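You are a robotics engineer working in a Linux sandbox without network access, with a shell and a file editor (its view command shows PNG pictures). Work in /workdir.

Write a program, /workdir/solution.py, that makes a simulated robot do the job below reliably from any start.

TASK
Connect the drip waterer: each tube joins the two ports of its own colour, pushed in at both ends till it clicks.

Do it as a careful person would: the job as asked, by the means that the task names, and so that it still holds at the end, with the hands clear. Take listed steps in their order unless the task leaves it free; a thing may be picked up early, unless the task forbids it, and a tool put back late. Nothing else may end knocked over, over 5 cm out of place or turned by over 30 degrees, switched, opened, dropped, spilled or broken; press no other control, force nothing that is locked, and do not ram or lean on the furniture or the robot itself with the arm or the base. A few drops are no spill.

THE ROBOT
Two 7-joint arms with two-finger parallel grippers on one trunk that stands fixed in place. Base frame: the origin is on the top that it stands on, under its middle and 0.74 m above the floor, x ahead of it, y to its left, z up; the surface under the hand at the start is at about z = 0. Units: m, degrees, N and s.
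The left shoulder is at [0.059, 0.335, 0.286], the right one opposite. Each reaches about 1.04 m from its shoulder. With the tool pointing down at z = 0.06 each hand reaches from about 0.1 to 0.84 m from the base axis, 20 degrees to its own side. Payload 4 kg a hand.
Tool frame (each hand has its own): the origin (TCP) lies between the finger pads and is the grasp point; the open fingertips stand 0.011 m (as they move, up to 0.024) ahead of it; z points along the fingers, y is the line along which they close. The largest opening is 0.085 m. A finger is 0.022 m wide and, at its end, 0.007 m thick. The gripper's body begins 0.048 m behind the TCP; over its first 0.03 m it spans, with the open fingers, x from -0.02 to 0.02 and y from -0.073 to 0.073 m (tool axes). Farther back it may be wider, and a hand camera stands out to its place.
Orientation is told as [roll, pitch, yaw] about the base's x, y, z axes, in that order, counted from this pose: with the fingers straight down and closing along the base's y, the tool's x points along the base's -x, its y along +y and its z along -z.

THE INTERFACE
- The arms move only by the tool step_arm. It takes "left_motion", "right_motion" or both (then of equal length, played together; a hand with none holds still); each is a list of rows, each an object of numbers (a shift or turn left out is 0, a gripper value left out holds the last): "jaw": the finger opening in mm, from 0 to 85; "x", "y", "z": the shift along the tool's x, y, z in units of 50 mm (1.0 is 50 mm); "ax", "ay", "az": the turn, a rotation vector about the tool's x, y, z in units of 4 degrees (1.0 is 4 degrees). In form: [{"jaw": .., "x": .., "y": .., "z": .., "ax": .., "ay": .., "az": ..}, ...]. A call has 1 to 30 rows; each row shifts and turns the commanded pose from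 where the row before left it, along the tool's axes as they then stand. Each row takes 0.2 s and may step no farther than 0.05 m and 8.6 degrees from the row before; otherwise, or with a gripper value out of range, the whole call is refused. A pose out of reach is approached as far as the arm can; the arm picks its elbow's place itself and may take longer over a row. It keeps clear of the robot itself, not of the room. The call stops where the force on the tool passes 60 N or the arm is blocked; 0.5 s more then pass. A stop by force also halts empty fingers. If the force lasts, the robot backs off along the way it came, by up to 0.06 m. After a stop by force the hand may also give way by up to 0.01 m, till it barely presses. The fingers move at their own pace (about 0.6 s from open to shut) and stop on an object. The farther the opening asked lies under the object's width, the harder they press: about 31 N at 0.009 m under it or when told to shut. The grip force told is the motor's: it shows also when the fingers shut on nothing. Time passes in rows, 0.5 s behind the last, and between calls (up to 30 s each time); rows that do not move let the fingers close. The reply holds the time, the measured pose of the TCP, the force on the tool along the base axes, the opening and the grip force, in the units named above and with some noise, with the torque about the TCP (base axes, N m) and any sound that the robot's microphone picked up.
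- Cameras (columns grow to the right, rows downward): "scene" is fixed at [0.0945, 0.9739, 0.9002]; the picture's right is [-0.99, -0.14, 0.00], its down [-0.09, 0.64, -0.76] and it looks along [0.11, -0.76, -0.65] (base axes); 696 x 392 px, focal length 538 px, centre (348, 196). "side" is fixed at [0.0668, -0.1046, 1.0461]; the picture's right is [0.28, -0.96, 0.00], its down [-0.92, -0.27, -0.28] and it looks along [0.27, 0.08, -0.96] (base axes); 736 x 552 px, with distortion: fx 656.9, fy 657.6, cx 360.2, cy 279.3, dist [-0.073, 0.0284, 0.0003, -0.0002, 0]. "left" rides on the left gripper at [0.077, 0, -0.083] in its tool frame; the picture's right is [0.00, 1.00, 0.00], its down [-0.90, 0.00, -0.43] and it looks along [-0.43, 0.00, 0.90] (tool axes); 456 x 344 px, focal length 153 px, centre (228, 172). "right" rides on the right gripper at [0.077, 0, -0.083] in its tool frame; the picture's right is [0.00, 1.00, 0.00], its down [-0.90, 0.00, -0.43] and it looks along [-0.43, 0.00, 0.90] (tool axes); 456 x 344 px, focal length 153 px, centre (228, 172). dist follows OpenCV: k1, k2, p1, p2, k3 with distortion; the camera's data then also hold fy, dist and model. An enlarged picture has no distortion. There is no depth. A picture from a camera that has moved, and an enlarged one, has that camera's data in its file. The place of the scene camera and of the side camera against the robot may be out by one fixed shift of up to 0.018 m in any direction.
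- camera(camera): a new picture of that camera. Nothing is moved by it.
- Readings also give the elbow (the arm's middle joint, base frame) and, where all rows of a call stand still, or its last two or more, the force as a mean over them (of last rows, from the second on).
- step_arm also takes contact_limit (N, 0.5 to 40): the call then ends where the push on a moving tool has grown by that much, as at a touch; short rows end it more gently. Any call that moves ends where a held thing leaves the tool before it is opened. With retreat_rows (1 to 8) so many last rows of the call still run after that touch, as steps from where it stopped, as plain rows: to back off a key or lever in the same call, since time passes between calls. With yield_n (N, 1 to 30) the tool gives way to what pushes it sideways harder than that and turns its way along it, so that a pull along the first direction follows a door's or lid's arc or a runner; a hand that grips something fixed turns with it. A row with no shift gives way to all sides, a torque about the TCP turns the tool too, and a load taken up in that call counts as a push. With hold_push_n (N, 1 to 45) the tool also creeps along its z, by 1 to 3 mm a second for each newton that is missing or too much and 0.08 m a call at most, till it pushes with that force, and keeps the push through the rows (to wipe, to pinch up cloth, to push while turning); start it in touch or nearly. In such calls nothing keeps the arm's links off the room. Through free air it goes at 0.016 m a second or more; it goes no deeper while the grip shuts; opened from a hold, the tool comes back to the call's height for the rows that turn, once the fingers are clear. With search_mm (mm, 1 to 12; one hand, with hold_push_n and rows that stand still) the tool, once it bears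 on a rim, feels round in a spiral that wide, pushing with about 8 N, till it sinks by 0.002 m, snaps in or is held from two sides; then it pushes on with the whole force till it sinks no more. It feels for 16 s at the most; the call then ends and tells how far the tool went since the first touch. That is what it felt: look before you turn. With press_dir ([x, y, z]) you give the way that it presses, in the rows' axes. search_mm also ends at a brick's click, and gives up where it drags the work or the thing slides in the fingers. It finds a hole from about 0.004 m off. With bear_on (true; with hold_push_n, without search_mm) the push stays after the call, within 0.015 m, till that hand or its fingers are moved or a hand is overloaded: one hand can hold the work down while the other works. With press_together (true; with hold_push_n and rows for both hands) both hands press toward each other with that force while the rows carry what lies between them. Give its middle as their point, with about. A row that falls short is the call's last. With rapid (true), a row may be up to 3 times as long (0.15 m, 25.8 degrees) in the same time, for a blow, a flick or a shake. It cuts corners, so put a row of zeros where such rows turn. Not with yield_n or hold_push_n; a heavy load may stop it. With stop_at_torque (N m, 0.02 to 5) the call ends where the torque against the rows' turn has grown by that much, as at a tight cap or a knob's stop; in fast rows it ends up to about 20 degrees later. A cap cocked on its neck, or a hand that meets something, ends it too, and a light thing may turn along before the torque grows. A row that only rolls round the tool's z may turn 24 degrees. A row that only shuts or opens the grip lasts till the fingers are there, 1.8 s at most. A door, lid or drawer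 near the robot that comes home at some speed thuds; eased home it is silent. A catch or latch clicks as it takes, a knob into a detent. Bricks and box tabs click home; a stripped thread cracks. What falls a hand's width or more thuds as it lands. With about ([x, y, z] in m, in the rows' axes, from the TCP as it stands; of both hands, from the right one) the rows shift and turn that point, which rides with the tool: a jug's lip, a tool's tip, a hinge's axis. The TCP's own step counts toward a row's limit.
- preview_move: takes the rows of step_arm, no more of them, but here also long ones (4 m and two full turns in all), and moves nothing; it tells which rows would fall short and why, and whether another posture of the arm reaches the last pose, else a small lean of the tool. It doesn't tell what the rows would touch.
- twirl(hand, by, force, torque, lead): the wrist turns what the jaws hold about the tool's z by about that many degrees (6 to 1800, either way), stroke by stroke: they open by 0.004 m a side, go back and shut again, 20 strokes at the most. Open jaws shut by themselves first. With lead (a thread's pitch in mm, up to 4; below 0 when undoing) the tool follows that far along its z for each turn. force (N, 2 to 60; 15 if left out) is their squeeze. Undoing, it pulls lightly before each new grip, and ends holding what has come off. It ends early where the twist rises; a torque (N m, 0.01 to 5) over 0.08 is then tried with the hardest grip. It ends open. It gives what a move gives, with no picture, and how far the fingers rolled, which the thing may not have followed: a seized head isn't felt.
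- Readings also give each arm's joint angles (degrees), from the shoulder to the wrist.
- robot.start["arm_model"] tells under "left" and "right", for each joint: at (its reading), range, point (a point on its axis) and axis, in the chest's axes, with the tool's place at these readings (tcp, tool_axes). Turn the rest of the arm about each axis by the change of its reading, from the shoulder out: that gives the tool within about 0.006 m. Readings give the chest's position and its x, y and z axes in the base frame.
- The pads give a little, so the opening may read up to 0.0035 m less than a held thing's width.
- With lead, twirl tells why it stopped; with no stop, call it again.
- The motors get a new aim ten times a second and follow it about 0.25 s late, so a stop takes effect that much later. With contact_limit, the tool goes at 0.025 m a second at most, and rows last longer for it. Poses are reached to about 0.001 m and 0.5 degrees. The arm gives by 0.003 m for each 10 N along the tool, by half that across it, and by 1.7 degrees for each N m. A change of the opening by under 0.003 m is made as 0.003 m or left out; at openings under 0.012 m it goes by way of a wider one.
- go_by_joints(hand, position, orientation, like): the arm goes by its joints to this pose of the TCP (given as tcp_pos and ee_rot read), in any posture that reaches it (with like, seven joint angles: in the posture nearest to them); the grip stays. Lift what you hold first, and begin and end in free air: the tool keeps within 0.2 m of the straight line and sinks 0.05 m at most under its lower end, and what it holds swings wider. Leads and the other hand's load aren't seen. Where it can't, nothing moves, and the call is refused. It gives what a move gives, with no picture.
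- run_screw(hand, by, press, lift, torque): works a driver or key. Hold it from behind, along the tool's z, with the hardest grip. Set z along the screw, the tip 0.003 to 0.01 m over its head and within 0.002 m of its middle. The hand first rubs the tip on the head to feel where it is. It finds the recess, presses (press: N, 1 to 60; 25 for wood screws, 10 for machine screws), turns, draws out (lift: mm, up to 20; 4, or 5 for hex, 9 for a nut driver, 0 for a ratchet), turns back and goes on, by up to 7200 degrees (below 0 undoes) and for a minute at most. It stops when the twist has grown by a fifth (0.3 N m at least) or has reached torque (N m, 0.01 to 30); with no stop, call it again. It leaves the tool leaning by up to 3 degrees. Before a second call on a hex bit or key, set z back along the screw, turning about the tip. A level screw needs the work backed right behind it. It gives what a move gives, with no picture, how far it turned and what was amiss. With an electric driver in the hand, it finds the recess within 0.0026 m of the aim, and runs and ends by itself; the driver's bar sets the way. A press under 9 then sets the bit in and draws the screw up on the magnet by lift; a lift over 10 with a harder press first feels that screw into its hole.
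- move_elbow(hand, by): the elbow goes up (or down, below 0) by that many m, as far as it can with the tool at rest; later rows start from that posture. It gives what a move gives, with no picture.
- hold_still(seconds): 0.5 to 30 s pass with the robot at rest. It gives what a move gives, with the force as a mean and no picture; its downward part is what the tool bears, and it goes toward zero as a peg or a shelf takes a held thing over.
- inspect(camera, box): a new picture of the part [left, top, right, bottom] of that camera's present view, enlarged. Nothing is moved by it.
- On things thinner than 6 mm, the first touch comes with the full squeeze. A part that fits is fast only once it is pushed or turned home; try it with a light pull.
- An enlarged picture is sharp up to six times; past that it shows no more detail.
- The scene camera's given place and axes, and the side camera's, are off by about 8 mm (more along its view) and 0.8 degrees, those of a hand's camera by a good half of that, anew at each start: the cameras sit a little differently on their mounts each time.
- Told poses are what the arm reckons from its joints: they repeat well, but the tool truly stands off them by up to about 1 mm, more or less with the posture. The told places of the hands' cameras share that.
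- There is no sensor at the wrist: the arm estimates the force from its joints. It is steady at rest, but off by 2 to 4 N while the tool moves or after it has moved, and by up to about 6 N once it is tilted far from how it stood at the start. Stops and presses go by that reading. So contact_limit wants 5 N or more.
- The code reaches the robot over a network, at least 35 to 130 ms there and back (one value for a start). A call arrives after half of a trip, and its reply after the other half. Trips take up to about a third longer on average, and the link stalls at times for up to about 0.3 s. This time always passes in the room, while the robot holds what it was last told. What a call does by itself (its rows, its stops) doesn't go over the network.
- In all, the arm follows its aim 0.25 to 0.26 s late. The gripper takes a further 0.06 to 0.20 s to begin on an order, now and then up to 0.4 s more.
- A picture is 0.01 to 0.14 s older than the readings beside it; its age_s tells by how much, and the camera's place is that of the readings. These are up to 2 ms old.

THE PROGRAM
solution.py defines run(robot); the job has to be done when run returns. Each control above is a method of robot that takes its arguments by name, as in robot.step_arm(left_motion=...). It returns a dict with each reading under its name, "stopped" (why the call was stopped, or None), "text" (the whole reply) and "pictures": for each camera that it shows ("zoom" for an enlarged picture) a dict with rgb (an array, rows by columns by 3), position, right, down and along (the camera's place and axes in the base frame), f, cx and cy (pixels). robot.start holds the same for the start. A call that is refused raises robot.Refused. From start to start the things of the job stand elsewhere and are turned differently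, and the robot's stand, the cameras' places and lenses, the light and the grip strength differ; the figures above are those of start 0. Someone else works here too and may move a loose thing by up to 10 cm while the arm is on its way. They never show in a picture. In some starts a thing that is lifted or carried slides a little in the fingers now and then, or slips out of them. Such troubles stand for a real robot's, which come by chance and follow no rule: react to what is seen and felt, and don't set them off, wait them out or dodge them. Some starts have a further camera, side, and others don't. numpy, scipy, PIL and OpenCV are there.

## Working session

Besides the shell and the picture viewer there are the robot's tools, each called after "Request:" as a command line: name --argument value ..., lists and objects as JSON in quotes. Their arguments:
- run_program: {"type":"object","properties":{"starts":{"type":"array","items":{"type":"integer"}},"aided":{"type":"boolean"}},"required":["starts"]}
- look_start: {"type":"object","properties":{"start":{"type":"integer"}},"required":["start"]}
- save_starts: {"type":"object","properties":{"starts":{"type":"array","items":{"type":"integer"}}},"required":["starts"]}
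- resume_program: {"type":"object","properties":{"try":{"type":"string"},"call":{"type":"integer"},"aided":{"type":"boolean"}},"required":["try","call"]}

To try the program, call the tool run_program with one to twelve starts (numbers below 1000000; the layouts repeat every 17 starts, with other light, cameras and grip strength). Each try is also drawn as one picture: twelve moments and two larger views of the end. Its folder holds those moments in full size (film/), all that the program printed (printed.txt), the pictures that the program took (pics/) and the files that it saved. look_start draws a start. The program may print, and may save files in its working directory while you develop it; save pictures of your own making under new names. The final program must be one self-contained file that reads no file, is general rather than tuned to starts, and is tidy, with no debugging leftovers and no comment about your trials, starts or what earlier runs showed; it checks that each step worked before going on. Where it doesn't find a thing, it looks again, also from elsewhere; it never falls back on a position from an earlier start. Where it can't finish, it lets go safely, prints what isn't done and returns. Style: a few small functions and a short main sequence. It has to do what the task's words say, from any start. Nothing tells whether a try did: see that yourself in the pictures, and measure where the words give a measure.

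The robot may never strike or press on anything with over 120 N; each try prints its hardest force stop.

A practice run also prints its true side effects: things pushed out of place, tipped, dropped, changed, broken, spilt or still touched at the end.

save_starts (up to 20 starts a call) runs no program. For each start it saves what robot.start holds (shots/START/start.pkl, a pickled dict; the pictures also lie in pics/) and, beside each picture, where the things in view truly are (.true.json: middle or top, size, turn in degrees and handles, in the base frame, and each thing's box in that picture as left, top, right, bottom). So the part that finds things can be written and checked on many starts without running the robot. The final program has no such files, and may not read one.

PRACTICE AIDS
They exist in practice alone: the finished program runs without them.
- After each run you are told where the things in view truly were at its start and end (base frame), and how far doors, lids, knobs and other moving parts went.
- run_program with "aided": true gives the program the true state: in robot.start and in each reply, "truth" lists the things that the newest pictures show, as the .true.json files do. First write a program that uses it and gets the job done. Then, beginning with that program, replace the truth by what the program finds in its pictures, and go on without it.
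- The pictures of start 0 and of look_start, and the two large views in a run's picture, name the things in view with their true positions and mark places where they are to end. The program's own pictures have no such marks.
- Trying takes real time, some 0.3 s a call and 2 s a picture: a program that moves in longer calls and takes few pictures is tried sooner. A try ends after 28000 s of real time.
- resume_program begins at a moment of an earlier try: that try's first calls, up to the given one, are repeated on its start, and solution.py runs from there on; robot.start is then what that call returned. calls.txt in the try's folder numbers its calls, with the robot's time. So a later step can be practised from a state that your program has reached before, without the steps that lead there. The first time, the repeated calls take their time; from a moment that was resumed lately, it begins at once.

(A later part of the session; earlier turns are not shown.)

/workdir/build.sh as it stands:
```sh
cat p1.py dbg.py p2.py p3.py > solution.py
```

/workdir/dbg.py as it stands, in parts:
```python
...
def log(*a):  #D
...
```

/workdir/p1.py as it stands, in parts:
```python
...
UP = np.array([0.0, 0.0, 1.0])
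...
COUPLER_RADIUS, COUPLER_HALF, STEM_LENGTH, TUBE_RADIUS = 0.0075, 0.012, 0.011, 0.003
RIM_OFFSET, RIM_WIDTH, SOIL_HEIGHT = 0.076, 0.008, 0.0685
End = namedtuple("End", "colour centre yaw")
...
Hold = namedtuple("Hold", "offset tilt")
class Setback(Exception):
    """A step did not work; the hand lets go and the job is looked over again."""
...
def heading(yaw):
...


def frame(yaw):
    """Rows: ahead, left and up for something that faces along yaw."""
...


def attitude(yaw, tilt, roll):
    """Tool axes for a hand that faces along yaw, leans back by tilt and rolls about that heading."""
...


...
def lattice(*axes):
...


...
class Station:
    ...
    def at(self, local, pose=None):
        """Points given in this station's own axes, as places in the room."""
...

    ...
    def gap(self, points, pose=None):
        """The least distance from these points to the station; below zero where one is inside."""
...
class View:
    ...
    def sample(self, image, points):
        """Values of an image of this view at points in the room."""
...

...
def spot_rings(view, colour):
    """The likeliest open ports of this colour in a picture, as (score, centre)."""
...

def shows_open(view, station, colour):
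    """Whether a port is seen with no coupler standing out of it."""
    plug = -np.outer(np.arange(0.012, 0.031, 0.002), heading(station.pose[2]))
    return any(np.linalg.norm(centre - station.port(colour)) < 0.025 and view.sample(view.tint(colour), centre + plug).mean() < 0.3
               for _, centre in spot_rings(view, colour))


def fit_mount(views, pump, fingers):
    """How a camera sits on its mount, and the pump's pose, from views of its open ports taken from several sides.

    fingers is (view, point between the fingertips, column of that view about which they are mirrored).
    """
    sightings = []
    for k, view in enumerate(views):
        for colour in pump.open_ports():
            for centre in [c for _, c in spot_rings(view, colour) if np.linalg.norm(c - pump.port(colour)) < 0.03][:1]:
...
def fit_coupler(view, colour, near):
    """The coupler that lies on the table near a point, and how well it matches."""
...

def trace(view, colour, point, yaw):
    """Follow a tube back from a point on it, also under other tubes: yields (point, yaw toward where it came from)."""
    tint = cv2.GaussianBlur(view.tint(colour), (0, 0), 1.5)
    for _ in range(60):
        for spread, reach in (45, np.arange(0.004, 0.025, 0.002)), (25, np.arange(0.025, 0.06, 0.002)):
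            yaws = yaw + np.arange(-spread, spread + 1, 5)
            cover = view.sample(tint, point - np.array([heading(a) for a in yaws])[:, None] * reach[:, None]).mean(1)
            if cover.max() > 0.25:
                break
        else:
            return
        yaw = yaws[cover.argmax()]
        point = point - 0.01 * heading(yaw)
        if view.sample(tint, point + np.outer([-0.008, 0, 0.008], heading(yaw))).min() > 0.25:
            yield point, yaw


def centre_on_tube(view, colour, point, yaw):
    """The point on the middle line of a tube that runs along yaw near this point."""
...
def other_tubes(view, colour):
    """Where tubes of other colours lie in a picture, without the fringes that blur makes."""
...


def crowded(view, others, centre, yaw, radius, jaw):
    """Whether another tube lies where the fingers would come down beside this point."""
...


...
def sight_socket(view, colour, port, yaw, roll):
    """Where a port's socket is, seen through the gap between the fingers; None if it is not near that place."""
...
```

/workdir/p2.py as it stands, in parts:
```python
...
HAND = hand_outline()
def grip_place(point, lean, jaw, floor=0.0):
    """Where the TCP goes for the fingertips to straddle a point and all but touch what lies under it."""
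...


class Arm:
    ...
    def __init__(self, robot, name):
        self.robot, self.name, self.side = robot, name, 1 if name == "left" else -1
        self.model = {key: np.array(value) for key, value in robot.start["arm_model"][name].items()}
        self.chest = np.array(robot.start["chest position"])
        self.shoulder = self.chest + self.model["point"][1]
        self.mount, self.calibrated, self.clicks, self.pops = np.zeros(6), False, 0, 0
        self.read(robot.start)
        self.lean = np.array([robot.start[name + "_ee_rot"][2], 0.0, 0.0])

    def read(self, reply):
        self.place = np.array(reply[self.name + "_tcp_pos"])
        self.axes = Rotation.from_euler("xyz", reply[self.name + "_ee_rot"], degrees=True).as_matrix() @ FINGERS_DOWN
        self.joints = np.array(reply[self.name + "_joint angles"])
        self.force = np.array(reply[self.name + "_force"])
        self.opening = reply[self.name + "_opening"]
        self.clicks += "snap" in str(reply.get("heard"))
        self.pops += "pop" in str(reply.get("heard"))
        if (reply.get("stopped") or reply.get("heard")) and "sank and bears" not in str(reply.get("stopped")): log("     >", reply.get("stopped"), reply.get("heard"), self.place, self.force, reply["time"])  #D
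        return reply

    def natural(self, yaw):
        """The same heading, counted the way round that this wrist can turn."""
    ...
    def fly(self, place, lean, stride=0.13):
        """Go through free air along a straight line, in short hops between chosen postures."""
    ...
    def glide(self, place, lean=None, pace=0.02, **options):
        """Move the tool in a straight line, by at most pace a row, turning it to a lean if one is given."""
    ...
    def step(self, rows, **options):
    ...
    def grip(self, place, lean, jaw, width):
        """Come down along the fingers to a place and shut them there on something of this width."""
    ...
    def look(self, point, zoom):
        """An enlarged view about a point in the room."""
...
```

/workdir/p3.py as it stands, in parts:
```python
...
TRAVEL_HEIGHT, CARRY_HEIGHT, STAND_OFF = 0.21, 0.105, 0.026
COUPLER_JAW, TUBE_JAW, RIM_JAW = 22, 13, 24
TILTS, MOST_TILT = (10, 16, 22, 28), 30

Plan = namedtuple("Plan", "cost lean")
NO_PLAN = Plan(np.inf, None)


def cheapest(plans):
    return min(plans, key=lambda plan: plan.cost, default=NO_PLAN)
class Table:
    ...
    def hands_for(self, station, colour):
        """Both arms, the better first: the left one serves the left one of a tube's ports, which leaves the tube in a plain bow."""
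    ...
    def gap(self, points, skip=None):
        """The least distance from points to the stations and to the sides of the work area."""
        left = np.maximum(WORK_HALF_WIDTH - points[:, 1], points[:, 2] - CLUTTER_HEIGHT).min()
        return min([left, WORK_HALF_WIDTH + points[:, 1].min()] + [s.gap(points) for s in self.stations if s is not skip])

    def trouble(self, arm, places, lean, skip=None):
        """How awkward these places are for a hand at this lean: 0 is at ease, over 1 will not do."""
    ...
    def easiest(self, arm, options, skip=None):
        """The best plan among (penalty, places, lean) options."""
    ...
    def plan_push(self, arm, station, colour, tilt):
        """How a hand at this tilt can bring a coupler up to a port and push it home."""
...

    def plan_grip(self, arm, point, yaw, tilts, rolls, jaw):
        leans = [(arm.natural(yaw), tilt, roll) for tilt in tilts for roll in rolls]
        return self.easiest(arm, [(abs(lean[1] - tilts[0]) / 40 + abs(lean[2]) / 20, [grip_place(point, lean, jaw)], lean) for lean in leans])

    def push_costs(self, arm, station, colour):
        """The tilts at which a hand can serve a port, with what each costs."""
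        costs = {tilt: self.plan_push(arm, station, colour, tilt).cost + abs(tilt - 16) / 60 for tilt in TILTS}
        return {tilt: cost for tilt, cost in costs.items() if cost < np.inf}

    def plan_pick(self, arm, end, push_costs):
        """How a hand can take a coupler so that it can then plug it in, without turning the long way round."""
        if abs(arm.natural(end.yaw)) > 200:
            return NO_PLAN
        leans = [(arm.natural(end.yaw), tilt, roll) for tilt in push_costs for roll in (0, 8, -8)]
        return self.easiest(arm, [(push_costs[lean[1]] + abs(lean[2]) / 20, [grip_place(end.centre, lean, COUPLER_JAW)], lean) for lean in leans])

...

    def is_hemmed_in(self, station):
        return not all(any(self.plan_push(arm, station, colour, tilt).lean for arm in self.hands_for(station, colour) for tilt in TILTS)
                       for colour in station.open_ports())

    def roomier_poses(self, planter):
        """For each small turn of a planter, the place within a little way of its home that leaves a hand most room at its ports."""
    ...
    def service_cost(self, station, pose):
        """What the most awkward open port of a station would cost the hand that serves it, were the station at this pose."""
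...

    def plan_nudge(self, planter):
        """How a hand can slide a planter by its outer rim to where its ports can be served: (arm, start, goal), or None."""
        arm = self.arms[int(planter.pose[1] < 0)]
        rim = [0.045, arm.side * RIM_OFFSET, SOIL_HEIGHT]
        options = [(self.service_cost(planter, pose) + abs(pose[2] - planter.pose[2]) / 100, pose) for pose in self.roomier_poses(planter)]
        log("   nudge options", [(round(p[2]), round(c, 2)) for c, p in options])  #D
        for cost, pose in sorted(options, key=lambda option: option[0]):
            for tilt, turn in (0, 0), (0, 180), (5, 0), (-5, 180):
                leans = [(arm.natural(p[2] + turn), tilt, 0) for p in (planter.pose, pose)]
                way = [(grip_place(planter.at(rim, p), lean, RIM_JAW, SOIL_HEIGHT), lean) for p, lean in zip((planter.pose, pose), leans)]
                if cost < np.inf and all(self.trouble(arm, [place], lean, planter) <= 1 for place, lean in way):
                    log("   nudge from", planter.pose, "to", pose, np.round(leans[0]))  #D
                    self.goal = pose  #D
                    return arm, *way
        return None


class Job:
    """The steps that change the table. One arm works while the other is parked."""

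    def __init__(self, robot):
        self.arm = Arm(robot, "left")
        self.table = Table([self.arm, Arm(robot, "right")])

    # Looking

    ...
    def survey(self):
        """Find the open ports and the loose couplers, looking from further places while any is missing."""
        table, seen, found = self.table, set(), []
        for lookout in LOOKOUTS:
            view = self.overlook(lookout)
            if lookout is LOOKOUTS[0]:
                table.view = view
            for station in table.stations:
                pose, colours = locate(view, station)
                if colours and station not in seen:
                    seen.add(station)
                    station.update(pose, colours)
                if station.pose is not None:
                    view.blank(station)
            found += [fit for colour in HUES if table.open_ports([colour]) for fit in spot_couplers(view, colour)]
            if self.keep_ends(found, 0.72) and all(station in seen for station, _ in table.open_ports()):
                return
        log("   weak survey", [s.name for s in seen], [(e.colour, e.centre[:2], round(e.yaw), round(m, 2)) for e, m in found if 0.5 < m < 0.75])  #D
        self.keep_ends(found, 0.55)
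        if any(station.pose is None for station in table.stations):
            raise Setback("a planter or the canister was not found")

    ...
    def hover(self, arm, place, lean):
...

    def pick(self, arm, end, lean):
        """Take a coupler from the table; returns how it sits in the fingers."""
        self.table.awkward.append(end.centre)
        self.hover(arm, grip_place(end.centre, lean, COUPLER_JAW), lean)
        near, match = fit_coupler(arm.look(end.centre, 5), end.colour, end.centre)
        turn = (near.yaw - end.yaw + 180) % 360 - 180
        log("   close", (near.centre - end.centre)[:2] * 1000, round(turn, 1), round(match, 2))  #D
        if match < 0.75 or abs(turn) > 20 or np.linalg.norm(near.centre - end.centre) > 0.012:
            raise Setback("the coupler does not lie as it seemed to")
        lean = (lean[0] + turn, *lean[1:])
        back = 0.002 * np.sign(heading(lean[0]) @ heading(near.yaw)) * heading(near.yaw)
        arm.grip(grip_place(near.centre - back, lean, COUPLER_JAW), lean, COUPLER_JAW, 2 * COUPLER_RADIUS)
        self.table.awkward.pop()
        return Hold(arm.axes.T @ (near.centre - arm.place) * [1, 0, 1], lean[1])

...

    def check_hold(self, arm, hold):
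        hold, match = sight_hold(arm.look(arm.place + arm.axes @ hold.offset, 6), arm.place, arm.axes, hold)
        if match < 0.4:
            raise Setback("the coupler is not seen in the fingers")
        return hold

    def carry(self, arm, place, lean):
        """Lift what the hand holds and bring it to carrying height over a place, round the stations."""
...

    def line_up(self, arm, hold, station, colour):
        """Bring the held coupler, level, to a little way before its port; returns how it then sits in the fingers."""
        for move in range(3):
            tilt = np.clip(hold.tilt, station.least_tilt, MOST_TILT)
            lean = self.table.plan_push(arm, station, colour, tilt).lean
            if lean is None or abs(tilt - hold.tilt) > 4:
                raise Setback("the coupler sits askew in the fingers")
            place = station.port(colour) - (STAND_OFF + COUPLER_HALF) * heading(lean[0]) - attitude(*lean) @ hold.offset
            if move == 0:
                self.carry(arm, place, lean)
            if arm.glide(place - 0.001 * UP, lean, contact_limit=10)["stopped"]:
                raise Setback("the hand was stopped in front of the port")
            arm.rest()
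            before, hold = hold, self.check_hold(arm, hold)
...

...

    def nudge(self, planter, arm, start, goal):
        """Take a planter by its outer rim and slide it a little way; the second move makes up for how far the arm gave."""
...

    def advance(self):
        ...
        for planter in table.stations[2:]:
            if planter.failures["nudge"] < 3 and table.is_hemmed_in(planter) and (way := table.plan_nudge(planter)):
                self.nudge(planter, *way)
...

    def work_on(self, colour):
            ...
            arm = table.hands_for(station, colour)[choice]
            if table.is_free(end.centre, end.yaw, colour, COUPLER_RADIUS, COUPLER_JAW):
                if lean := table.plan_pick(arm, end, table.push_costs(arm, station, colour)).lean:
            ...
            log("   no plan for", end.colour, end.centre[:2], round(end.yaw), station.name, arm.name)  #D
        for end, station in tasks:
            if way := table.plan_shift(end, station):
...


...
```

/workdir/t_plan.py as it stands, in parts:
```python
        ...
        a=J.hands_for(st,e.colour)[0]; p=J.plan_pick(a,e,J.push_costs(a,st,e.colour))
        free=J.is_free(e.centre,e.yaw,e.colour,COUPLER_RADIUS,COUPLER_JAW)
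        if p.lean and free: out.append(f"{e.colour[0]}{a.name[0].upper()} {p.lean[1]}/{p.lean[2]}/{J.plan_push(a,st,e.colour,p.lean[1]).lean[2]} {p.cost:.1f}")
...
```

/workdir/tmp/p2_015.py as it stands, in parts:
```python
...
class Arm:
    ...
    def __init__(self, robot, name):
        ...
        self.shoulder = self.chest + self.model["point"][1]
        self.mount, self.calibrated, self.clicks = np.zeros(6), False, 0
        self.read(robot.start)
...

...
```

```bash
cd /workdir && python - <<'EOF'
def sub(path, old, new):
    s=open(path).read(); assert s.count(old)==1,(path,s.count(old),old[:60]); open(path,'w').write(s.replace(old,new))
def between(path, a, b, new):
    s=open(path).read(); i=s.index(a); j=s.index(b,i); open(path,'w').write(s[:i]+new+s[j:])

between('p1.py','def shows_open','def fit_mount','''def plug_cover(view, station, colour):
    """How much of the place just before a port shows its colour: near 1 with a coupler in it, near 0 without."""
    patch = lattice(-np.arange(0.012, 0.031, 0.002), np.arange(-0.006, 0.0061, 0.002), [0]) @ frame(station.pose[2])
    return view.sample(view.tint(colour), station.port(colour) + patch).mean()


def shows_open(view, station, colour):
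    return plug_cover(view, station, colour) < 0.35 and any(np.linalg.norm(c - station.port(colour)) < 0.025 for _, c in spot_rings(view, colour))


''')
sub('p2.py',"self.mount, self.calibrated, self.clicks, self.pops = np.zeros(6), False, 0, 0","self.mount, self.calibrated, self.clicks = np.zeros(6), False, 0")
sub('p2.py','''        self.pops += "pop" in str(reply.get("heard"))
''','')

sub('p3.py','''COUPLER_JAW, TUBE_JAW, RIM_JAW = 22, 13, 24
''','''COUPLER_JAW, TUBE_JAW, RIM_JAW, WIDE_JAW = 22, 13, 24, 50
''')
sub('p3.py','''NO_PLAN = Plan(np.inf, None)
''','''NO_PLAN = Plan(np.inf, None)
# How a hand takes something from the table: floor is the height of what lies under its fingertips.
Grasp = namedtuple("Grasp", "arm point lean jaw floor")
''')
sub('p3.py','''[s.gap(points) for s in self.stations if s is not skip])''','''[s.gap(points) for s in self.stations if s is not skip and s.pose is not None])''')

between('p3.py','    def plan_grip(self','    def push_costs','''    def plan_grip(self, arm, point, yaw, jaw, floor):
        """How a hand can take a coupler or a tube just to move it."""
        tilts, rolls = ((10, 0, 20, -10), (0, 8, -8, 15, -15)) if jaw == COUPLER_JAW and not floor else ((0, 10, -10), (0,))
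        leans = [(arm.natural(yaw), tilt, roll) for tilt in tilts for roll in rolls]
        return self.easiest(arm, [(abs(lean[1] - tilts[0]) / 40 + abs(lean[2]) / 20, [grip_place(point, lean, jaw, floor)], lean) for lean in leans])

''')
between('p3.py','    def plan_pick(self','    def is_hemmed_in','''    def taker(self, station, colour):
        """The better of the arms that can serve a port, with its push costs; (None, None) if neither can."""
        takers = ((arm, self.push_costs(arm, station, colour)) for arm in self.hands_for(station, colour))
        return next((taker for taker in takers if taker[1]), (None, None))

    def plan_pick(self, arm, end, push_costs):
        """How a hand can take a coupler so that it can then plug it in, without turning the long way round."""
        if abs(arm.natural(end.yaw)) > 200:
            return NO_PLAN
        leans = [(arm.natural(end.yaw), tilt, roll) for tilt in push_costs for roll in (0, 8, -8)]
        return self.easiest(arm, [(push_costs[lean[1]] + abs(lean[2]) / 20, [grip_place(end.centre, lean, COUPLER_JAW)], lean) for lean in leans])

    def misses_at(self, point):
        return sum(np.linalg.norm(point - spot) < 0.008 for spot in self.awkward)

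    def is_free(self, point, yaw, colour, jaw):
        """Whether the fingers have room on both sides of a coupler or tube here, and have not failed here before."""
        return not self.misses_at(point) and not crowded(self.view, other_tubes(self.view, colour), point, yaw, RADII[jaw], jaw)

    def handholds(self, end, tied):
        """Where an end can be taken, as (point, yaw, jaw, floor): by its coupler, if need be above a tube beside it, or by its tube."""
        if self.misses_at(end.centre) < 2:
            yield end.centre, end.yaw, COUPLER_JAW, 0 if self.is_free(end.centre, end.yaw, end.colour, COUPLER_JAW) else 1.8 * TUBE_RADIUS
        tail = end.centre * [1, 1, 0] + TUBE_RADIUS * UP - 0.025 * heading(end.yaw)
        for point, yaw in trace(self.view, end.colour, tail, end.yaw, 0.11 if tied else 0.25):
            if self.is_free(point, yaw, end.colour, TUBE_JAW):
                yield point, yaw, TUBE_JAW, 0

    def plan_shift(self, end, station):
        """A way to move an end to where it is easy to take: (grasp, resting place), or None. The hand that will plug it in has first call."""
        taker, _ = self.taker(station, end.colour)
        if taker is None:
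            return None
        for point, yaw, jaw, floor in self.handholds(end, end.colour in self.partner(station, end.colour).joined):
            options = []
            for arm, turn in itertools.product(self.arms, (0, 180)):
                cost, lean = self.plan_grip(arm, point, yaw + turn, jaw, floor)
                if lean:
                    keeps_hold = arm is taker and turn == 0 and jaw == COUPLER_JAW
                    options.append((cost + 3 * max(0, -arm.side * point[1]) - keeps_hold, Grasp(arm, point, lean, jaw, floor)))
            for _, grasp in sorted(options, key=lambda option: option[0])[:3]:
                if rest := self.resting_place(grasp, end, station):
                    return grasp, rest
        return None

    def resting_place(self, grasp, end, station):
        """Where an end that is held with this grasp can be laid down so that it is easy to take: (end, place, lean), or None."""
        others, partner = other_tubes(self.view, end.colour), self.partner(station, end.colour)
        anchor, behind = partner.port(end.colour), (grasp.point - end.centre) * [1, 1, 0]
        tether = np.linalg.norm([end.centre - anchor, station.port(end.colour) - anchor], axis=1).max() if end.colour in partner.joined else 1
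        leash = max(np.linalg.norm(grasp.point - anchor), tether - np.linalg.norm(behind))
        patch, options = lattice(np.arange(-0.07, 0.04, 0.003), np.arange(-0.03, 0.031, 0.003), [0]), []
        for centre in lattice(np.arange(0.24, 0.41, 0.02), np.arange(-0.3, 0.31, 0.02), [COUPLER_RADIUS]):
            distance = np.linalg.norm((centre - end.centre)[:2])
            if 0.03 < distance < 0.3 and np.linalg.norm(centre - anchor) < tether and self.gap(centre[None]) > 0.06:
                for turn in range(-90, 91, 30):
                    if np.linalg.norm(centre + behind @ frame(turn) - anchor) < leash:
                        crowding = self.view.sample(others, centre + patch @ frame(end.yaw + turn)).mean()
                        options.append((distance + abs(turn) / 900 + abs(centre[0] - 0.34) / 2 + abs(centre[1]) / 4 + 3 * crowding, turn, centre))
        taker, costs = self.taker(station, end.colour)
        for _, turn, centre in sorted(options, key=lambda option: option[0])[:200 if taker else 0]:
            laid, lean = End(end.colour, centre, end.yaw + turn), (grasp.lean[0] + turn, np.clip(grasp.lean[1], -10, 28), 0)
            place = grip_place(centre + behind @ frame(turn), lean, COUPLER_JAW, grasp.floor + 0.002)
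            if (not crowded(self.view, others, centre, laid.yaw, COUPLER_RADIUS, COUPLER_JAW + 8) and self.trouble(grasp.arm, [place], lean) < 0.9
                    and self.plan_pick(taker, laid, costs).cost < min(costs.values()) + 0.9):
                log("   rest at", centre[:2], round(laid.yaw), round(_, 2))  #D
                return laid, place, lean
        return None

''')
sub('p3.py','''TILTS, MOST_TILT''','''RADII = {COUPLER_JAW: COUPLER_RADIUS, TUBE_JAW: TUBE_RADIUS}
TILTS, MOST_TILT''')
sub('p1.py','''def trace(view, colour, point, yaw):
    """Follow a tube back from a point on it, also under other tubes: yields (point, yaw toward where it came from)."""
    tint = cv2.GaussianBlur(view.tint(colour), (0, 0), 1.5)
    for _ in range(60):''','''def trace(view, colour, point, yaw, length):
    """Follow a tube back from a point on it, also under other tubes: yields (point, yaw toward where it came from)."""
    tint = cv2.GaussianBlur(view.tint(colour), (0, 0), 1.5)
    for _ in range(round(length / 0.01)):''')

between('p3.py','    def plan_nudge(self','class Job','''    def plan_nudge(self, planter):
        """How a hand can slide a planter to where its ports can be served: (arm, start, goal), or None.

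        It takes the front end of the outer rim and leans away from the leaves, differently at each try.
        """
        arm, tilt = self.arms[int(planter.pose[1] < 0)], RIM_TILTS[planter.failures["nudge"]]
        rim = [0.023, arm.side * RIM_OFFSET, SOIL_HEIGHT]
        options = [(self.service_cost(planter, pose) + abs(pose[2] - planter.pose[2]) / 100, pose) for pose in self.roomier_poses(planter)]
        log("   nudge options", [(round(p[2]), round(c, 2)) for c, p in options])  #D
        for cost, pose in sorted(options, key=lambda option: option[0]):
            for turn, sign in (0, 1), (180, -1):
                leans = [(arm.natural(p[2] + turn), sign * tilt, 0) for p in (planter.pose, pose)]
                way = [(grip_place(planter.at(rim, p), lean, RIM_JAW, SOIL_HEIGHT), lean) for p, lean in zip((planter.pose, pose), leans)]
                if cost < np.inf and all(self.trouble(arm, [place], lean, planter) <= 1 for place, lean in way):
                    log("   nudge from", planter.pose, "to", pose, np.round(leans[0]))  #D
                    self.goal = pose  #D
                    return arm, *way
        return None


''')
sub('p3.py','TILTS, MOST_TILT = (10, 16, 22, 28), 30','TILTS, MOST_TILT, RIM_TILTS = (10, 16, 22, 28), 30, (12, 15, 8, 4)')
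sub('p3.py','planter.failures["nudge"] < 3','planter.failures["nudge"] < len(RIM_TILTS)')

sub('p3.py','''                table.view = view
            for station in table.stations:
''','''                table.view = view
            for station in table.stations:
                for colour in [colour for colour in station.joined if shows_open(view, station, colour)]:
                    print(f"The {colour} tube has come out of the {station.name}.")
                    station.joined.remove(colour)
            for station in table.stations:
''')

between('p3.py','    def pick(self','    def check_hold','''    def take(self, grasp, end):
        """Look closely at a coupler under the hand and grip it; returns how it sits in the fingers."""
        arm, floor = grasp.arm, grasp.floor
        near, match = fit_coupler(arm.look(end.centre, 5), end.colour, end.centre)
        turn = (near.yaw - end.yaw + 180) % 360 - 180
        log("   close", (near.centre - end.centre)[:2] * 1000, round(turn, 1), round(match, 2))  #D
        if match < (0.6 if floor else 0.75) or abs(turn) > 25 or np.linalg.norm(near.centre - end.centre) > 0.015:
            raise Setback("the coupler does not lie as it seemed to")
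        lean = (grasp.lean[0] + turn, *grasp.lean[1:])
        back = 0.002 * np.sign(heading(lean[0]) @ heading(near.yaw)) * heading(near.yaw)
        arm.grip(grip_place(near.centre - back, lean, COUPLER_JAW, floor), lean, COUPLER_JAW, 2 * COUPLER_RADIUS)
        return Hold(arm.axes.T @ (near.centre - arm.place) * [1, 0, 1], lean[1])

    def pick(self, grasp, end):
        """Take an end from the table; returns how its coupler sits in the fingers, if that is what they hold."""
        arm, point, lean, jaw, floor = grasp
        self.table.awkward.append(point)
        self.hover(arm, grip_place(point, lean, jaw, floor), lean)
        if jaw == TUBE_JAW:
            point = centre_on_tube(arm.look(point, 5), end.colour, point, lean[0])
            return arm.grip(grip_place(point, lean, jaw), lean, jaw, 2 * TUBE_RADIUS)
        hold = self.take(grasp, end)
        self.table.awkward.pop()
        return hold

''')

between('p3.py','    def line_up(self','    def nudge(self','''    def stand_off(self, arm, hold, station, colour):
        """The place and lean at which a hand holds its coupler level, a little way before a port."""
        tilt = np.clip(hold.tilt, station.least_tilt, MOST_TILT)
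        lean = self.table.plan_push(arm, station, colour, tilt).lean
        if lean is None or abs(tilt - hold.tilt) > 4:
            raise Setback("the coupler sits askew in the fingers")
        return station.port(colour) - (STAND_OFF + COUPLER_HALF) * heading(lean[0]) - attitude(*lean) @ hold.offset - 0.001 * UP, lean

    def line_up(self, arm, hold, station, colour):
        """Go to the stand-off, and again if the coupler has turned in the fingers; returns how it then sits in them."""
        for _ in range(3):
            if arm.glide(*self.stand_off(arm, hold, station, colour), contact_limit=10)["stopped"]:
                raise Setback("the hand was stopped in front of the port")
            arm.rest()
            before, hold = hold, self.check_hold(arm, hold)
            if abs(hold.tilt - before.tilt) < 4:
                return hold
        raise Setback("the coupler keeps turning in the fingers")

    def push_home(self, arm, hold, station, colour):
        """Push the held coupler into the port before it; tells whether it clicked and bore a light pull, and draws it out if not."""
        lean, ahead, clicks = arm.lean, heading(arm.lean[0]), arm.clicks
        port = sight_socket(arm.look(station.port(colour), 6), colour, station.port(colour), lean[0], lean[2])
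        if port is None:
            raise Setback(f"the {colour} port is not where it was")
        seat = port - COUPLER_HALF * ahead - attitude(*lean) @ hold.offset
        arm.glide(seat - (STEM_LENGTH + 0.005) * ahead, lean)
        arm.rest(0.5)
        arm.glide(seat - (STEM_LENGTH + 0.002) * ahead, lean)
        for push in (18, 26):
            if arm.clicks == clicks:
                reply = arm.step([{}] * 3, hold_push_n=push, search_mm=5, press_dir=(arm.axes.T @ ahead).tolist())
                log("   pushed", np.round(frame(lean[0]) @ (arm.place - seat) * 1000, 1), arm.force, reply.get("heard"), str(reply["stopped"])[28:70], arm.joints.round())  #D
                if arm.opening < 0.01:
                    raise Setback(f"the {colour} coupler slipped out of the fingers")
        home = arm.place
        arm.glide(home - 0.003 * ahead)
        log("   pulled", round((home - arm.place) @ ahead * 1000, 1), round(arm.force @ ahead, 1))  #D
        if arm.clicks > clicks and (home - arm.place) @ ahead < 0.0015:
            return True
        arm.look(arm.place + arm.axes @ hold.offset, 6)  #D
        arm.glide(seat - STAND_OFF * ahead, pace=0.002, contact_limit=12)
        return False

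    def plug(self, arm, hold, station, colour):
        self.carry(arm, *self.stand_off(arm, hold, station, colour))
        for _ in range(2):
            hold = self.line_up(arm, hold, station, colour)
            if self.push_home(arm, hold, station, colour):
                station.joined.add(colour)
                return
        raise Setback(f"the {colour} coupler did not click home")

    def lay_down(self, arm, place, lean):
        self.carry(arm, place, lean)
        arm.glide(place, lean, contact_limit=8)

    def let_go(self):
        """Open the fingers, widely where there is room, and lift the hand clear."""
        arm = self.arm
        if arm.place[2] < TRAVEL_HEIGHT - 0.02:
            roomy = self.table.gap(arm.place + HAND @ arm.axes.T) > 0.022
            arm.jaw(max(WIDE_JAW if roomy else COUPLER_JAW, min(85, arm.opening * 1000 + 6)))
            arm.glide(arm.place - 0.02 * arm.axes[:, 2])
            arm.glide(arm.place + 0.045 * UP)
            arm.fly(arm.place * [1, 1, 0] + TRAVEL_HEIGHT * UP, arm.lean)

    # Whole steps

    def connect(self, arm, hold, station, colour):
        """Plug in the coupler that a hand has just taken, or else lay it down again."""
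        origin = None, arm.place, arm.lean
        try:
            hold = self.check_hold(arm, hold)
            self.plug(arm, hold, station, colour)
        except Setback as setback:
            log("   trouble:", setback)  #D
            station.failures[colour] += 1
            if arm.opening > 0.01:
                held = End(colour, arm.place + arm.axes @ hold.offset, arm.lean[0])
                rest = self.table.resting_place(Grasp(arm, held.centre, arm.lean, COUPLER_JAW, 0), held, station)
                self.lay_down(arm, *(rest or origin)[1:])
            raise

    def shift(self, end, station, grasp, rest):
        """Move an end that can't be plugged in from where it lies. If it can, the hand then takes a new grip before the end springs away."""
        log("shift", end.colour, end.centre[:2], round(end.yaw), grasp.arm.name, grasp.point[:2], np.round(grasp.lean), grasp.jaw, grasp.floor)  #D
        arm, (laid, place, lean) = grasp.arm, rest
        station.failures[end.colour] += 0.5
        hold = self.pick(grasp, end)
        self.lay_down(arm, place, lean)
        new = self.table.plan_pick(arm, laid, self.table.push_costs(arm, station, end.colour)).lean
        if hold and new and abs(new[0] - lean[0]) < 1:
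            log("connect", laid.colour, laid.centre[:2], "to", station.name, arm.name, np.round(new), "regrip")  #D
            arm.jaw(COUPLER_JAW)
            self.connect(arm, self.take(Grasp(arm, laid.centre, new, COUPLER_JAW, 0), laid), station, end.colour)

''')
between('p3.py','            if table.is_free(end.centre, end.yaw, colour, COUPLER_RADIUS','        for end, station in tasks:','''            if table.is_free(end.centre, end.yaw, colour, COUPLER_JAW):
                if lean := table.plan_pick(arm, end, table.push_costs(arm, station, colour)).lean:
                    log("connect", end.colour, end.centre[:2], "to", station.name, arm.name, np.round(lean))  #D
                    self.connect(arm, self.pick(Grasp(arm, end.centre, lean, COUPLER_JAW, 0), end), station, colour)
                    return True
            log("   no plan for", end.colour, end.centre[:2], round(end.yaw), station.name, arm.name, "" if table.is_free(end.centre, end.yaw, colour, COUPLER_JAW) else "crowded")  #D
''')
s=open('t_plan.py').read()
s=s.replace("J.is_free(e.centre,e.yaw,e.colour,COUPLER_RADIUS,COUPLER_JAW)","J.is_free(e.centre,e.yaw,e.colour,COUPLER_JAW)")
s=s.replace("""f"[{w[0].name[0]} {np.round(w[2])} d={np.linalg.norm(w[1]-e.centre):.2f}]\"""","""f"[{w[0].arm.name[0]} {np.round(w[0].lean)} d={np.linalg.norm(w[0].point-e.centre):.2f} f={w[0].floor:.3f}]\"""")
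open('t_plan.py','w').write(s)
EOF
sh build.sh; (python t_plan.py 0 1 2 3 4 5 6 7 8 > tmp/pa.txt 2>&1 &  python t_plan.py 9 10 11 12 13 14 15 16 > tmp/pb.txt 2>&1; wait); cat tmp/pa.txt tmp/pb.txt | sed -E 's/[wybgr][LR] [0-9]+\/-?[0-9]+\/-?[0-9]+ [0-9.]+ ?\|? ?//g' | cut -c1-260
```

```text
0 11.0
1 12.0
2 gL crowd NOWAY | 20.3
3 yL crowd [l [110.   0.   0.] d=0.00 f=0.005] | rL reach [l [88. 20. 15.] d=0.00 f=0.000] | 14.0
4 wL reach [l [80. 10.  0.] d=0.11 f=0.000] | bR reach [r [-69.  20.  15.] d=0.00 f=0.000] | 14.8
5 gR reach [r [-93.  20.  15.] d=0.00 f=0.000] | wL reach [l [103.  10.  -8.] d=0.00 f=0.000] | wR reach [r [-80.   0.  15.] d=0.00 f=0.000] | rL reach [l [93. 20. 15.] d=0.00 f=0.000] | rR reach [r [-88.  20. -15.] d=0.00 f=0.000] 24.9
6 yR reach NOWAY | wL reach [l [ 90.  10. -15.] d=0.00 f=0.000] | 14.1
7 gL reach [r [-100.  -10.    0.] d=0.20 f=0.000] | rL reach [r [-254.   10.    0.] d=0.11 f=0.000] | 20.8
8 wR crowd [r [-253.  -10.    0.] d=0.05 f=0.000] | yL crowd [l [68. 10.  0.] d=0.00 f=0.005] | bL crowd [l [90. 10.  0.] d=0.00 f=0.005] | rL reach [l [104.  10.  15.] d=0.00 f=0.000] | 16.8
9 yL reach [l [ 98.  10. -15.] d=0.00 f=0.000] | yR reach NOWAY | rR reach [r [-95.  20. -15.] d=0.00 f=0.000] 14.9
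10 yL crowd [l [100.   0.   0.] d=0.00 f=0.005] | rL reach [l [92. 10. 15.] d=0.00 f=0.000] | 19.8
11 yL reach [l [99.  0.  0.] d=0.00 f=0.000] | yR reach [r [-81.  10.  15.] d=0.00 f=0.000] | wR crowd [r [-87.   0.   0.] d=0.00 f=0.005] | bR crowd [r [-80.  10.   0.] d=0.00 f=0.005] | rL reach [r [-264.   20.   15.] d=0.00 f=0.000] | 24.2
12 yL crowd [l [123.   0.   0.] d=0.00 f=0.005] | rL reach [l [91. 10. 15.] d=0.00 f=0.000] | 19.6
13 wR crowd [r [-97.   0.   0.] d=0.00 f=0.005] | 14.1
14 wR reach [l [101. -10.   0.] d=0.27 f=0.000] | gR crowd [l [260.  10.   0.] d=0.00 f=0.005] | rR reach [r [-90.  10. -15.] d=0.00 f=0.000] 17.2
15 9.5
16 yL reach [l [246. -10.   0.] d=0.16 f=0.000] | 28.9
```

```bash
cd /workdir && python - <<'EOF'
def sub(path, old, new):
    s=open(path).read(); assert s.count(old)==1,(path,s.count(old),old[:60]); open(path,'w').write(s.replace(old,new))
sub('p3.py','''    def handholds(self, end, tied):''','''    def handholds(self, end, partner):''')
sub('p3.py','''        for point, yaw in trace(self.view, end.colour, tail, end.yaw, 0.11 if tied else 0.25):
            if self.is_free(point, yaw, end.colour, TUBE_JAW):''','''        for point, yaw in trace(self.view, end.colour, tail, end.yaw):
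            near_plug = end.colour in partner.joined and np.linalg.norm(point - partner.port(end.colour)) < 0.14
            if not near_plug and self.is_free(point, yaw, end.colour, TUBE_JAW):''')
sub('p3.py','self.handholds(end, end.colour in self.partner(station, end.colour).joined)','self.handholds(end, self.partner(station, end.colour))')
sub('p1.py','def trace(view, colour, point, yaw, length):','def trace(view, colour, point, yaw):')
sub('p1.py','for _ in range(round(length / 0.01)):','for _ in range(27):')
EOF
sh build.sh; python t_plan.py 6 9 | cut -c1-300
```

```text
6 yL 16/-8/0 1.1 | yR reach NOWAY | wL reach [l [ 90.  10. -15.] d=0.00 f=0.000] | wR 10/0/8 0.6 | bL 16/8/-8 1.4 | bR 22/0/0 0.3 | gL 16/0/0 0.0 | gR 16/0/-24 1.3 | rL 28/8/24 2.9 | rR 28/-8/0 1.3 13.5
9 yL reach [l [ 98.  10. -15.] d=0.00 f=0.000] | yR reach NOWAY | wL 28/0/0 0.4 | wR 16/0/0 0.1 | bL 16/8/-16 2.0 | bR 16/0/0 0.2 | gL 16/0/0 0.0 | gR 22/-8/-24 1.1 | rL 28/0/24 0.9 | rR reach [r [-95.  20. -15.] d=0.00 f=0.000] 13.3
```

Request:
run_program --starts '[53,58,63,67,61,56]'

```text
start 53: the program ran to its end; ended at 1752 s after 1228 calls; force stops 0; side effects: none; picture: runs/017_start53/film.png
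truly, at the start (base frame, m): red tube middle [0.286, 0.123, 0.003]; red coupler middle [0.341, 0.398, 0.007], turned -13.0 degrees; red coupler middle [0.231, -0.15, 0.007], turned -13.0 degrees; blue tube middle [0.414, -0.041, 0.003]; blue coupler middle [0.419, 0.209, 0.007], turned -3.0 degrees; blue coupler middle [0.409, -0.29, 0.007], turned -3.0 degrees; green tube middle [0.443, -0.047, 0.004]; green coupler middle [0.43, 0.137, 0.007], turned 3.0 degrees; green coupler middle [0.457, -0.231, 0.007], turned 3.0 degrees; yellow tube middle [0.378, -0.216, 0.004]; yellow coupler middle [0.375, -0.062, 0.007], turned 0.0 degrees; yellow coupler middle [0.381, -0.371, 0.007], turned 0.0 degrees; white tube middle [0.383, 0.171, 0.004]; white coupler middle [0.379, 0.315, 0.007], turned 0.0 degrees; white coupler middle [0.387, 0.026, 0.007], turned 0.0 degrees; water canister middle [0.607, 0.143, 0.083], turned -97.0 degrees
truly, at the end (base frame, m): red tube middle [0.365, 0.145, 0.014]; red coupler middle [0.461, 0.355, 0.036], turned 100.0 degrees; red coupler middle [0.469, -0.055, 0.036], turned 8.0 degrees; blue tube middle [0.418, 0.071, 0.023]; blue coupler middle [0.463, 0.274, 0.036], turned -91.0 degrees; blue coupler middle [0.469, -0.015, 0.036], turned 91.0 degrees; green tube middle [0.435, -0.161, 0.021]; green coupler middle [0.459, -0.054, 0.017], turned 23.0 degrees; green coupler middle [0.54, -0.29, 0.036], turned -98.0 degrees; yellow tube middle [0.446, -0.121, 0.023]; yellow coupler middle [0.465, -0.032, 0.008], turned -40.0 degrees; yellow coupler middle [0.548, -0.21, 0.036], turned 75.0 degrees; white tube middle [0.404, 0.091, 0.03]; white coupler middle [0.482, 0.158, 0.036], turned -95.0 degrees; white coupler middle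 [0.469, 0.025, 0.036], turned -149.0 degrees
                                                                                                                                                                                                                                                                                                                                                                                                                                                                                                                                                                                                                                                                                                                                                                                                                                                                                                                                                                                                                                                                                                                                                                                                                                                                                                                                                                                                                                                                                                                                                                                                                                                                                                                                                                                                                                                                                                                                                                                                                                                                                                                                                                                                                                                                                                                                                                                                                                                  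                                                                                                   
open: [('pump', 'yellow'), ('pump', 'green')]

start 58: the program ran to its end; ended at 821 s after 541 calls; force stops 0; side effects: none; picture: runs/017_start58/film.png
truly, at the start (base frame, m): red tube middle [0.19, 0.05, 0.003]; red coupler middle [0.142, 0.326, 0.007], turned 8.0 degrees; red coupler middle [0.238, -0.225, 0.007], turned 8.0 degrees; blue tube middle [0.366, 0.148, 0.003]; blue coupler middle [0.424, 0.391, 0.007], turned -15.0 degrees; blue coupler middle [0.308, -0.095, 0.007], turned -16.0 degrees; green tube middle [0.425, -0.081, 0.004]; green coupler middle [0.418, 0.103, 0.007], turned 1.0 degrees; green coupler middle [0.433, -0.265, 0.007], turned 1.0 degrees; yellow tube middle [0.387, -0.214, 0.004]; yellow coupler middle [0.386, -0.059, 0.007], turned -1.0 degrees; yellow coupler middle [0.388, -0.368, 0.007], turned -1.0 degrees; white tube middle [0.309, 0.151, 0.004]; white coupler middle [0.313, 0.296, 0.007], turned -3.0 degrees; white coupler middle [0.305, 0.007, 0.007], turned -3.0 degrees; silver dragon planter middle [0.622, -0.217, 0.077], turned -122.0 degrees
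truly, at the end (base frame, m): red tube middle [0.369, 0.14, 0.018]; red coupler middle [0.48, 0.35, 0.036], turned -75.0 degrees; red coupler middle [0.469, -0.055, 0.036], turned -130.0 degrees; blue tube middle [0.373, 0.134, 0.015]; blue coupler middle [0.496, 0.272, 0.036], turned 99.0 degrees; blue coupler middle [0.469, -0.015, 0.036], turned -141.0 degrees; green tube middle [0.421, -0.204, 0.02]; green coupler middle [0.469, -0.095, 0.036], turned -82.0 degrees; green coupler middle [0.538, -0.287, 0.036], turned -98.0 degrees; yellow tube middle [0.435, -0.194, 0.027]; yellow coupler middle [0.469, -0.135, 0.036], turned 89.0 degrees; yellow coupler middle [0.547, -0.208, 0.036], turned 91.0 degrees; white tube middle [0.385, 0.075, 0.028]; white coupler middle [0.445, 0.148, 0.036], turned -85.0 degrees; white coupler middle [0.469, 0.025, 0.036], turned -158.0 degrees
                                                                                                                                                                                                                                                                                                                                                                                                                                                                                                                                                                                                                                                                                                                                                                                                                                                                                                                                                                                                                                                                                                                                                                                                                                                                                                                                                                                                                                                                                                                                                               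                                                                                                                                                                                                                                                                                                                                                                                                                                                                                                                                                                                                                                                                                                                                                                                                                                                                                                                                                                                                                           
open: []

start 63: the program ran to its end; ended at 1014 s after 764 calls; force stops 0; side effects: none; picture: runs/017_start63/film.png
truly, at the start (base frame, m): red tube middle [0.249, 0.138, 0.004]; red coupler middle [0.246, 0.416, 0.007], turned 4.0 degrees; red coupler middle [0.261, -0.138, 0.007], turned 30.0 degrees; blue tube middle [0.252, -0.029, 0.003]; blue coupler middle [0.287, 0.213, 0.007], turned 1.0 degrees; blue coupler middle [0.215, -0.27, 0.007], turned -2.0 degrees; green tube middle [0.376, -0.071, 0.004]; green coupler middle [0.338, 0.109, 0.007], turned 8.0 degrees; green coupler middle [0.417, -0.251, 0.007], turned 10.0 degrees; yellow tube middle [0.341, -0.188, 0.004]; yellow coupler middle [0.276, -0.05, 0.007], turned 31.0 degrees; yellow coupler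 middle [0.375, -0.338, 0.007], turned 3.0 degrees; white tube middle [0.373, 0.227, 0.004]; white coupler middle [0.349, 0.37, 0.007], turned 8.0 degrees; white coupler middle [0.396, 0.085, 0.007], turned 8.0 degrees; water canister middle [0.578, 0.129, 0.083], turned -103.0 degrees
truly, at the end (base frame, m): red tube middle [0.381, 0.151, 0.016]; red coupler middle [0.49, 0.36, 0.036], turned 86.0 degrees; red coupler middle [0.469, -0.055, 0.036], turned -97.0 degrees; blue tube middle [0.373, 0.128, 0.015]; blue coupler middle [0.494, 0.28, 0.036], turned 96.0 degrees; blue coupler middle [0.469, -0.015, 0.036], turned 177.0 degrees; green tube middle [0.403, -0.217, 0.026]; green coupler middle [0.469, -0.095, 0.036], turned -55.0 degrees; green coupler middle [0.496, -0.326, 0.036], turned -95.0 degrees; yellow tube middle [0.407, -0.203, 0.025]; yellow coupler middle [0.468, -0.135, 0.036], turned 31.0 degrees; yellow coupler middle [0.499, -0.246, 0.036], turned -94.0 degrees; white tube middle [0.392, 0.093, 0.025]; white coupler middle [0.455, 0.158, 0.036], turned -103.0 degrees; white coupler middle [0.469, 0.025, 0.036], turned 90.0 degrees
                                                                                                                                                                                                                                                                                                                                                                                                                                                                                                                                                                                                                                                                                                                                                                                                                                                                                                                                                                                                                                                                                                                                                                                                                                                                  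                                                                                                                                                                                                                                                                                                                                                                                                                                                                                                                                                                                                                                                                                                                                                                                                                                                                                                                                                                                                                                                                                                                                                                                                                                                                                                                        
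open: []

start 67: the program ran to its end; ended at 2094 s after 1429 calls; force stops 0; side effects: none; picture: runs/017_start67/film.png
truly, at the start (base frame, m): red tube middle [0.241, 0.073, 0.003]; red coupler middle [0.268, 0.351, 0.007], turned -8.0 degrees; red coupler middle [0.194, -0.202, 0.007], turned -8.0 degrees; blue tube middle [0.239, -0.018, 0.006]; blue coupler middle [0.213, 0.23, 0.007], turned 110.0 degrees; blue coupler middle [0.272, -0.264, 0.007], turned 4.0 degrees; green tube middle [0.369, -0.248, 0.004]; green coupler middle [0.333, -0.067, 0.007], turned 10.0 degrees; green coupler middle [0.405, -0.429, 0.007], turned 10.0 degrees; yellow tube middle [0.439, -0.145, 0.004]; yellow coupler middle [0.451, 0.009, 0.007], turned -6.0 degrees; yellow coupler middle [0.426, -0.299, 0.007], turned -6.0 degrees; white tube middle [0.241, 0.11, 0.006]; white coupler middle [0.309, 0.237, 0.007], turned 131.0 degrees; white coupler middle [0.177, -0.018, 0.007], turned -23.0 degrees; water canister middle [0.555, 0.14, 0.083], turned -94.0 degrees
truly, at the end (base frame, m): red tube middle [0.41, 0.139, 0.028]; red coupler middle [0.555, 0.338, 0.036], turned -74.0 degrees; red coupler middle [0.469, -0.055, 0.036], turned -90.0 degrees; blue tube middle [0.419, 0.127, 0.032]; blue coupler middle [0.582, 0.263, 0.036], turned 106.0 degrees; blue coupler middle [0.469, -0.015, 0.036], turned -55.0 degrees; green tube middle [0.468, -0.216, 0.024]; green coupler middle [0.469, -0.095, 0.036], turned -58.0 degrees; green coupler middle [0.603, -0.275, 0.036], turned -67.0 degrees; yellow tube middle [0.454, -0.205, 0.027]; yellow coupler middle [0.469, -0.135, 0.036], turned -56.0 degrees; yellow coupler middle [0.568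, -0.204, 0.036], turned -67.0 degrees; white tube middle [0.379, 0.08, 0.027]; white coupler middle [0.43, 0.15, 0.036], turned -97.0 degrees; white coupler middle [0.469, 0.025, 0.036], turned 86.0 degrees
                                                                                                                                                                                                                                                                                                                                                                                                                                                                                                                                                                                                                                                                                                                                                                                                                                                                                                                                                                                                                                                                                                                                                                                                                                                                                                                                                                                                                                                                                                                                                                                                                                                                                                                                                                                                                                                                                                                                                                                                                                                                                                                                                                                                                                                                                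                                                                                                                                                                                                                                                                                                          
open: []

start 61: the program ran to its end; ended at 763 s after 525 calls; force stops 0; side effects: none; picture: runs/017_start61/film.png
truly, at the start (base frame, m): red tube middle [0.254, 0.12, 0.003]; red coupler middle [0.245, 0.399, 0.007], turned 0.0 degrees; red coupler middle [0.263, -0.16, 0.007], turned 0.0 degrees; blue tube middle [0.293, 0.045, 0.003]; blue coupler middle [0.29, 0.295, 0.007], turned -1.0 degrees; blue coupler middle [0.295, -0.204, 0.007], turned -2.0 degrees; green tube middle [0.374, -0.111, 0.004]; green coupler middle [0.43, 0.065, 0.007], turned -19.0 degrees; green coupler middle [0.318, -0.287, 0.007], turned -20.0 degrees; yellow tube middle [0.386, -0.242, 0.004]; yellow coupler middle [0.364, -0.089, 0.008], turned 97.0 degrees; yellow coupler middle [0.407, -0.395, 0.007], turned 6.0 degrees; white tube middle [0.364, 0.156, 0.004]; white coupler middle [0.348, 0.299, 0.007], turned 5.0 degrees; white coupler middle [0.378, 0.012, 0.007], turned 5.0 degrees; water canister middle [0.596, 0.13, 0.083], turned -103.0 degrees
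truly, at the end (base frame, m): red tube middle [0.371, 0.15, 0.019]; red coupler middle [0.47, 0.361, 0.036], turned -81.0 degrees; red coupler middle [0.469, -0.055, 0.036], turned -146.0 degrees; blue tube middle [0.364, 0.132, 0.014]; blue coupler middle [0.476, 0.281, 0.036], turned 90.0 degrees; blue coupler middle [0.469, -0.015, 0.036], turned -136.0 degrees; green tube middle [0.41, -0.213, 0.023]; green coupler middle [0.469, -0.095, 0.036], turned -38.0 degrees; green coupler middle [0.513, -0.311, 0.036], turned -91.0 degrees; yellow tube middle [0.415, -0.2, 0.021]; yellow coupler middle [0.469, -0.135, 0.036], turned 179.0 degrees; yellow coupler middle [0.512, -0.231, 0.036], turned -86.0 degrees; white tube middle [0.401, 0.093, 0.028]; white coupler middle [0.474, 0.157, 0.036], turned -102.0 degrees; white coupler middle [0.469, 0.025, 0.036], turned -174.0 degrees
                                                                                                                                                                                                                                                                                                                                                                                                                                                                                                                                                                                                                                                                                                                                                                                                                                                                                                                                                                                                                                                                                                                                                                                                                                                                                                                                                                                                                                                                                                                                                             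                                                                                                                                                                                                                                                                                                                                                                                                                                                                                                                                                                                                                                                                                                                                                                                                                                                                                                                                                                                                                             
open: []

start 56: the program ran to its end; ended at 700 s after 486 calls; force stops 0; side effects: none; picture: runs/017_start56/film.png
truly, at the start (base frame, m): red tube middle [0.205, -0.037, 0.003]; red coupler middle [0.195, 0.243, 0.007], turned 0.0 degrees; red coupler middle [0.215, -0.316, 0.007], turned 0.0 degrees; blue tube middle [0.296, -0.095, 0.003]; blue coupler middle [0.317, 0.154, 0.007], turned -7.0 degrees; blue coupler middle [0.275, -0.344, 0.007], turned -7.0 degrees; green tube middle [0.418, -0.192, 0.004]; green coupler middle [0.428, -0.007, 0.007], turned -4.0 degrees; green coupler middle [0.41, -0.376, 0.007], turned -4.0 degrees; yellow tube middle [0.344, -0.208, 0.004]; yellow coupler middle [0.359, -0.055, 0.007], turned -7.0 degrees; yellow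 coupler middle [0.328, -0.362, 0.007], turned -7.0 degrees; white tube middle [0.404, 0.254, 0.004]; white coupler middle [0.372, 0.395, 0.007], turned 11.0 degrees; white coupler middle [0.434, 0.113, 0.007], turned 11.0 degrees; water canister middle [0.61, 0.143, 0.083], turned -91.0 degrees
truly, at the end (base frame, m): red tube middle [0.345, 0.144, 0.018]; red coupler middle [0.419, 0.352, 0.036], turned 23.0 degrees; red coupler middle [0.469, -0.055, 0.036], turned -157.0 degrees; blue tube middle [0.337, 0.112, 0.013]; blue coupler middle [0.414, 0.272, 0.036], turned -91.0 degrees; blue coupler middle [0.469, -0.015, 0.036], turned 81.0 degrees; green tube middle [0.377, -0.197, 0.021]; green coupler middle [0.469, -0.095, 0.036], turned -83.0 degrees; green coupler middle [0.453, -0.306, 0.036], turned -107.0 degrees; yellow tube middle [0.39, -0.184, 0.026]; yellow coupler middle [0.469, -0.135, 0.036], turned -37.0 degrees; yellow coupler middle [0.473, -0.229, 0.036], turned -114.0 degrees; white tube middle [0.403, 0.083, 0.028]; white coupler middle [0.485, 0.146, 0.036], turned -84.0 degrees; white coupler middle [0.469, 0.025, 0.036], turned -152.0 degrees
                                                                                                                                                                                                                                                                                                                                                                                                                                                                                                                                                                                                                                                                                                                                                                                                                                                                                                                                                                                                                                                                                                                                                                                                                                                 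                                                                                                                                                                                                                                                                                                                                                                                                                                                                                                                                                                                                                                                                                                                                                                                                                                                                                                                                                                                                                                                                                                                                                                                                                                                                                                                                         
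open: []
```

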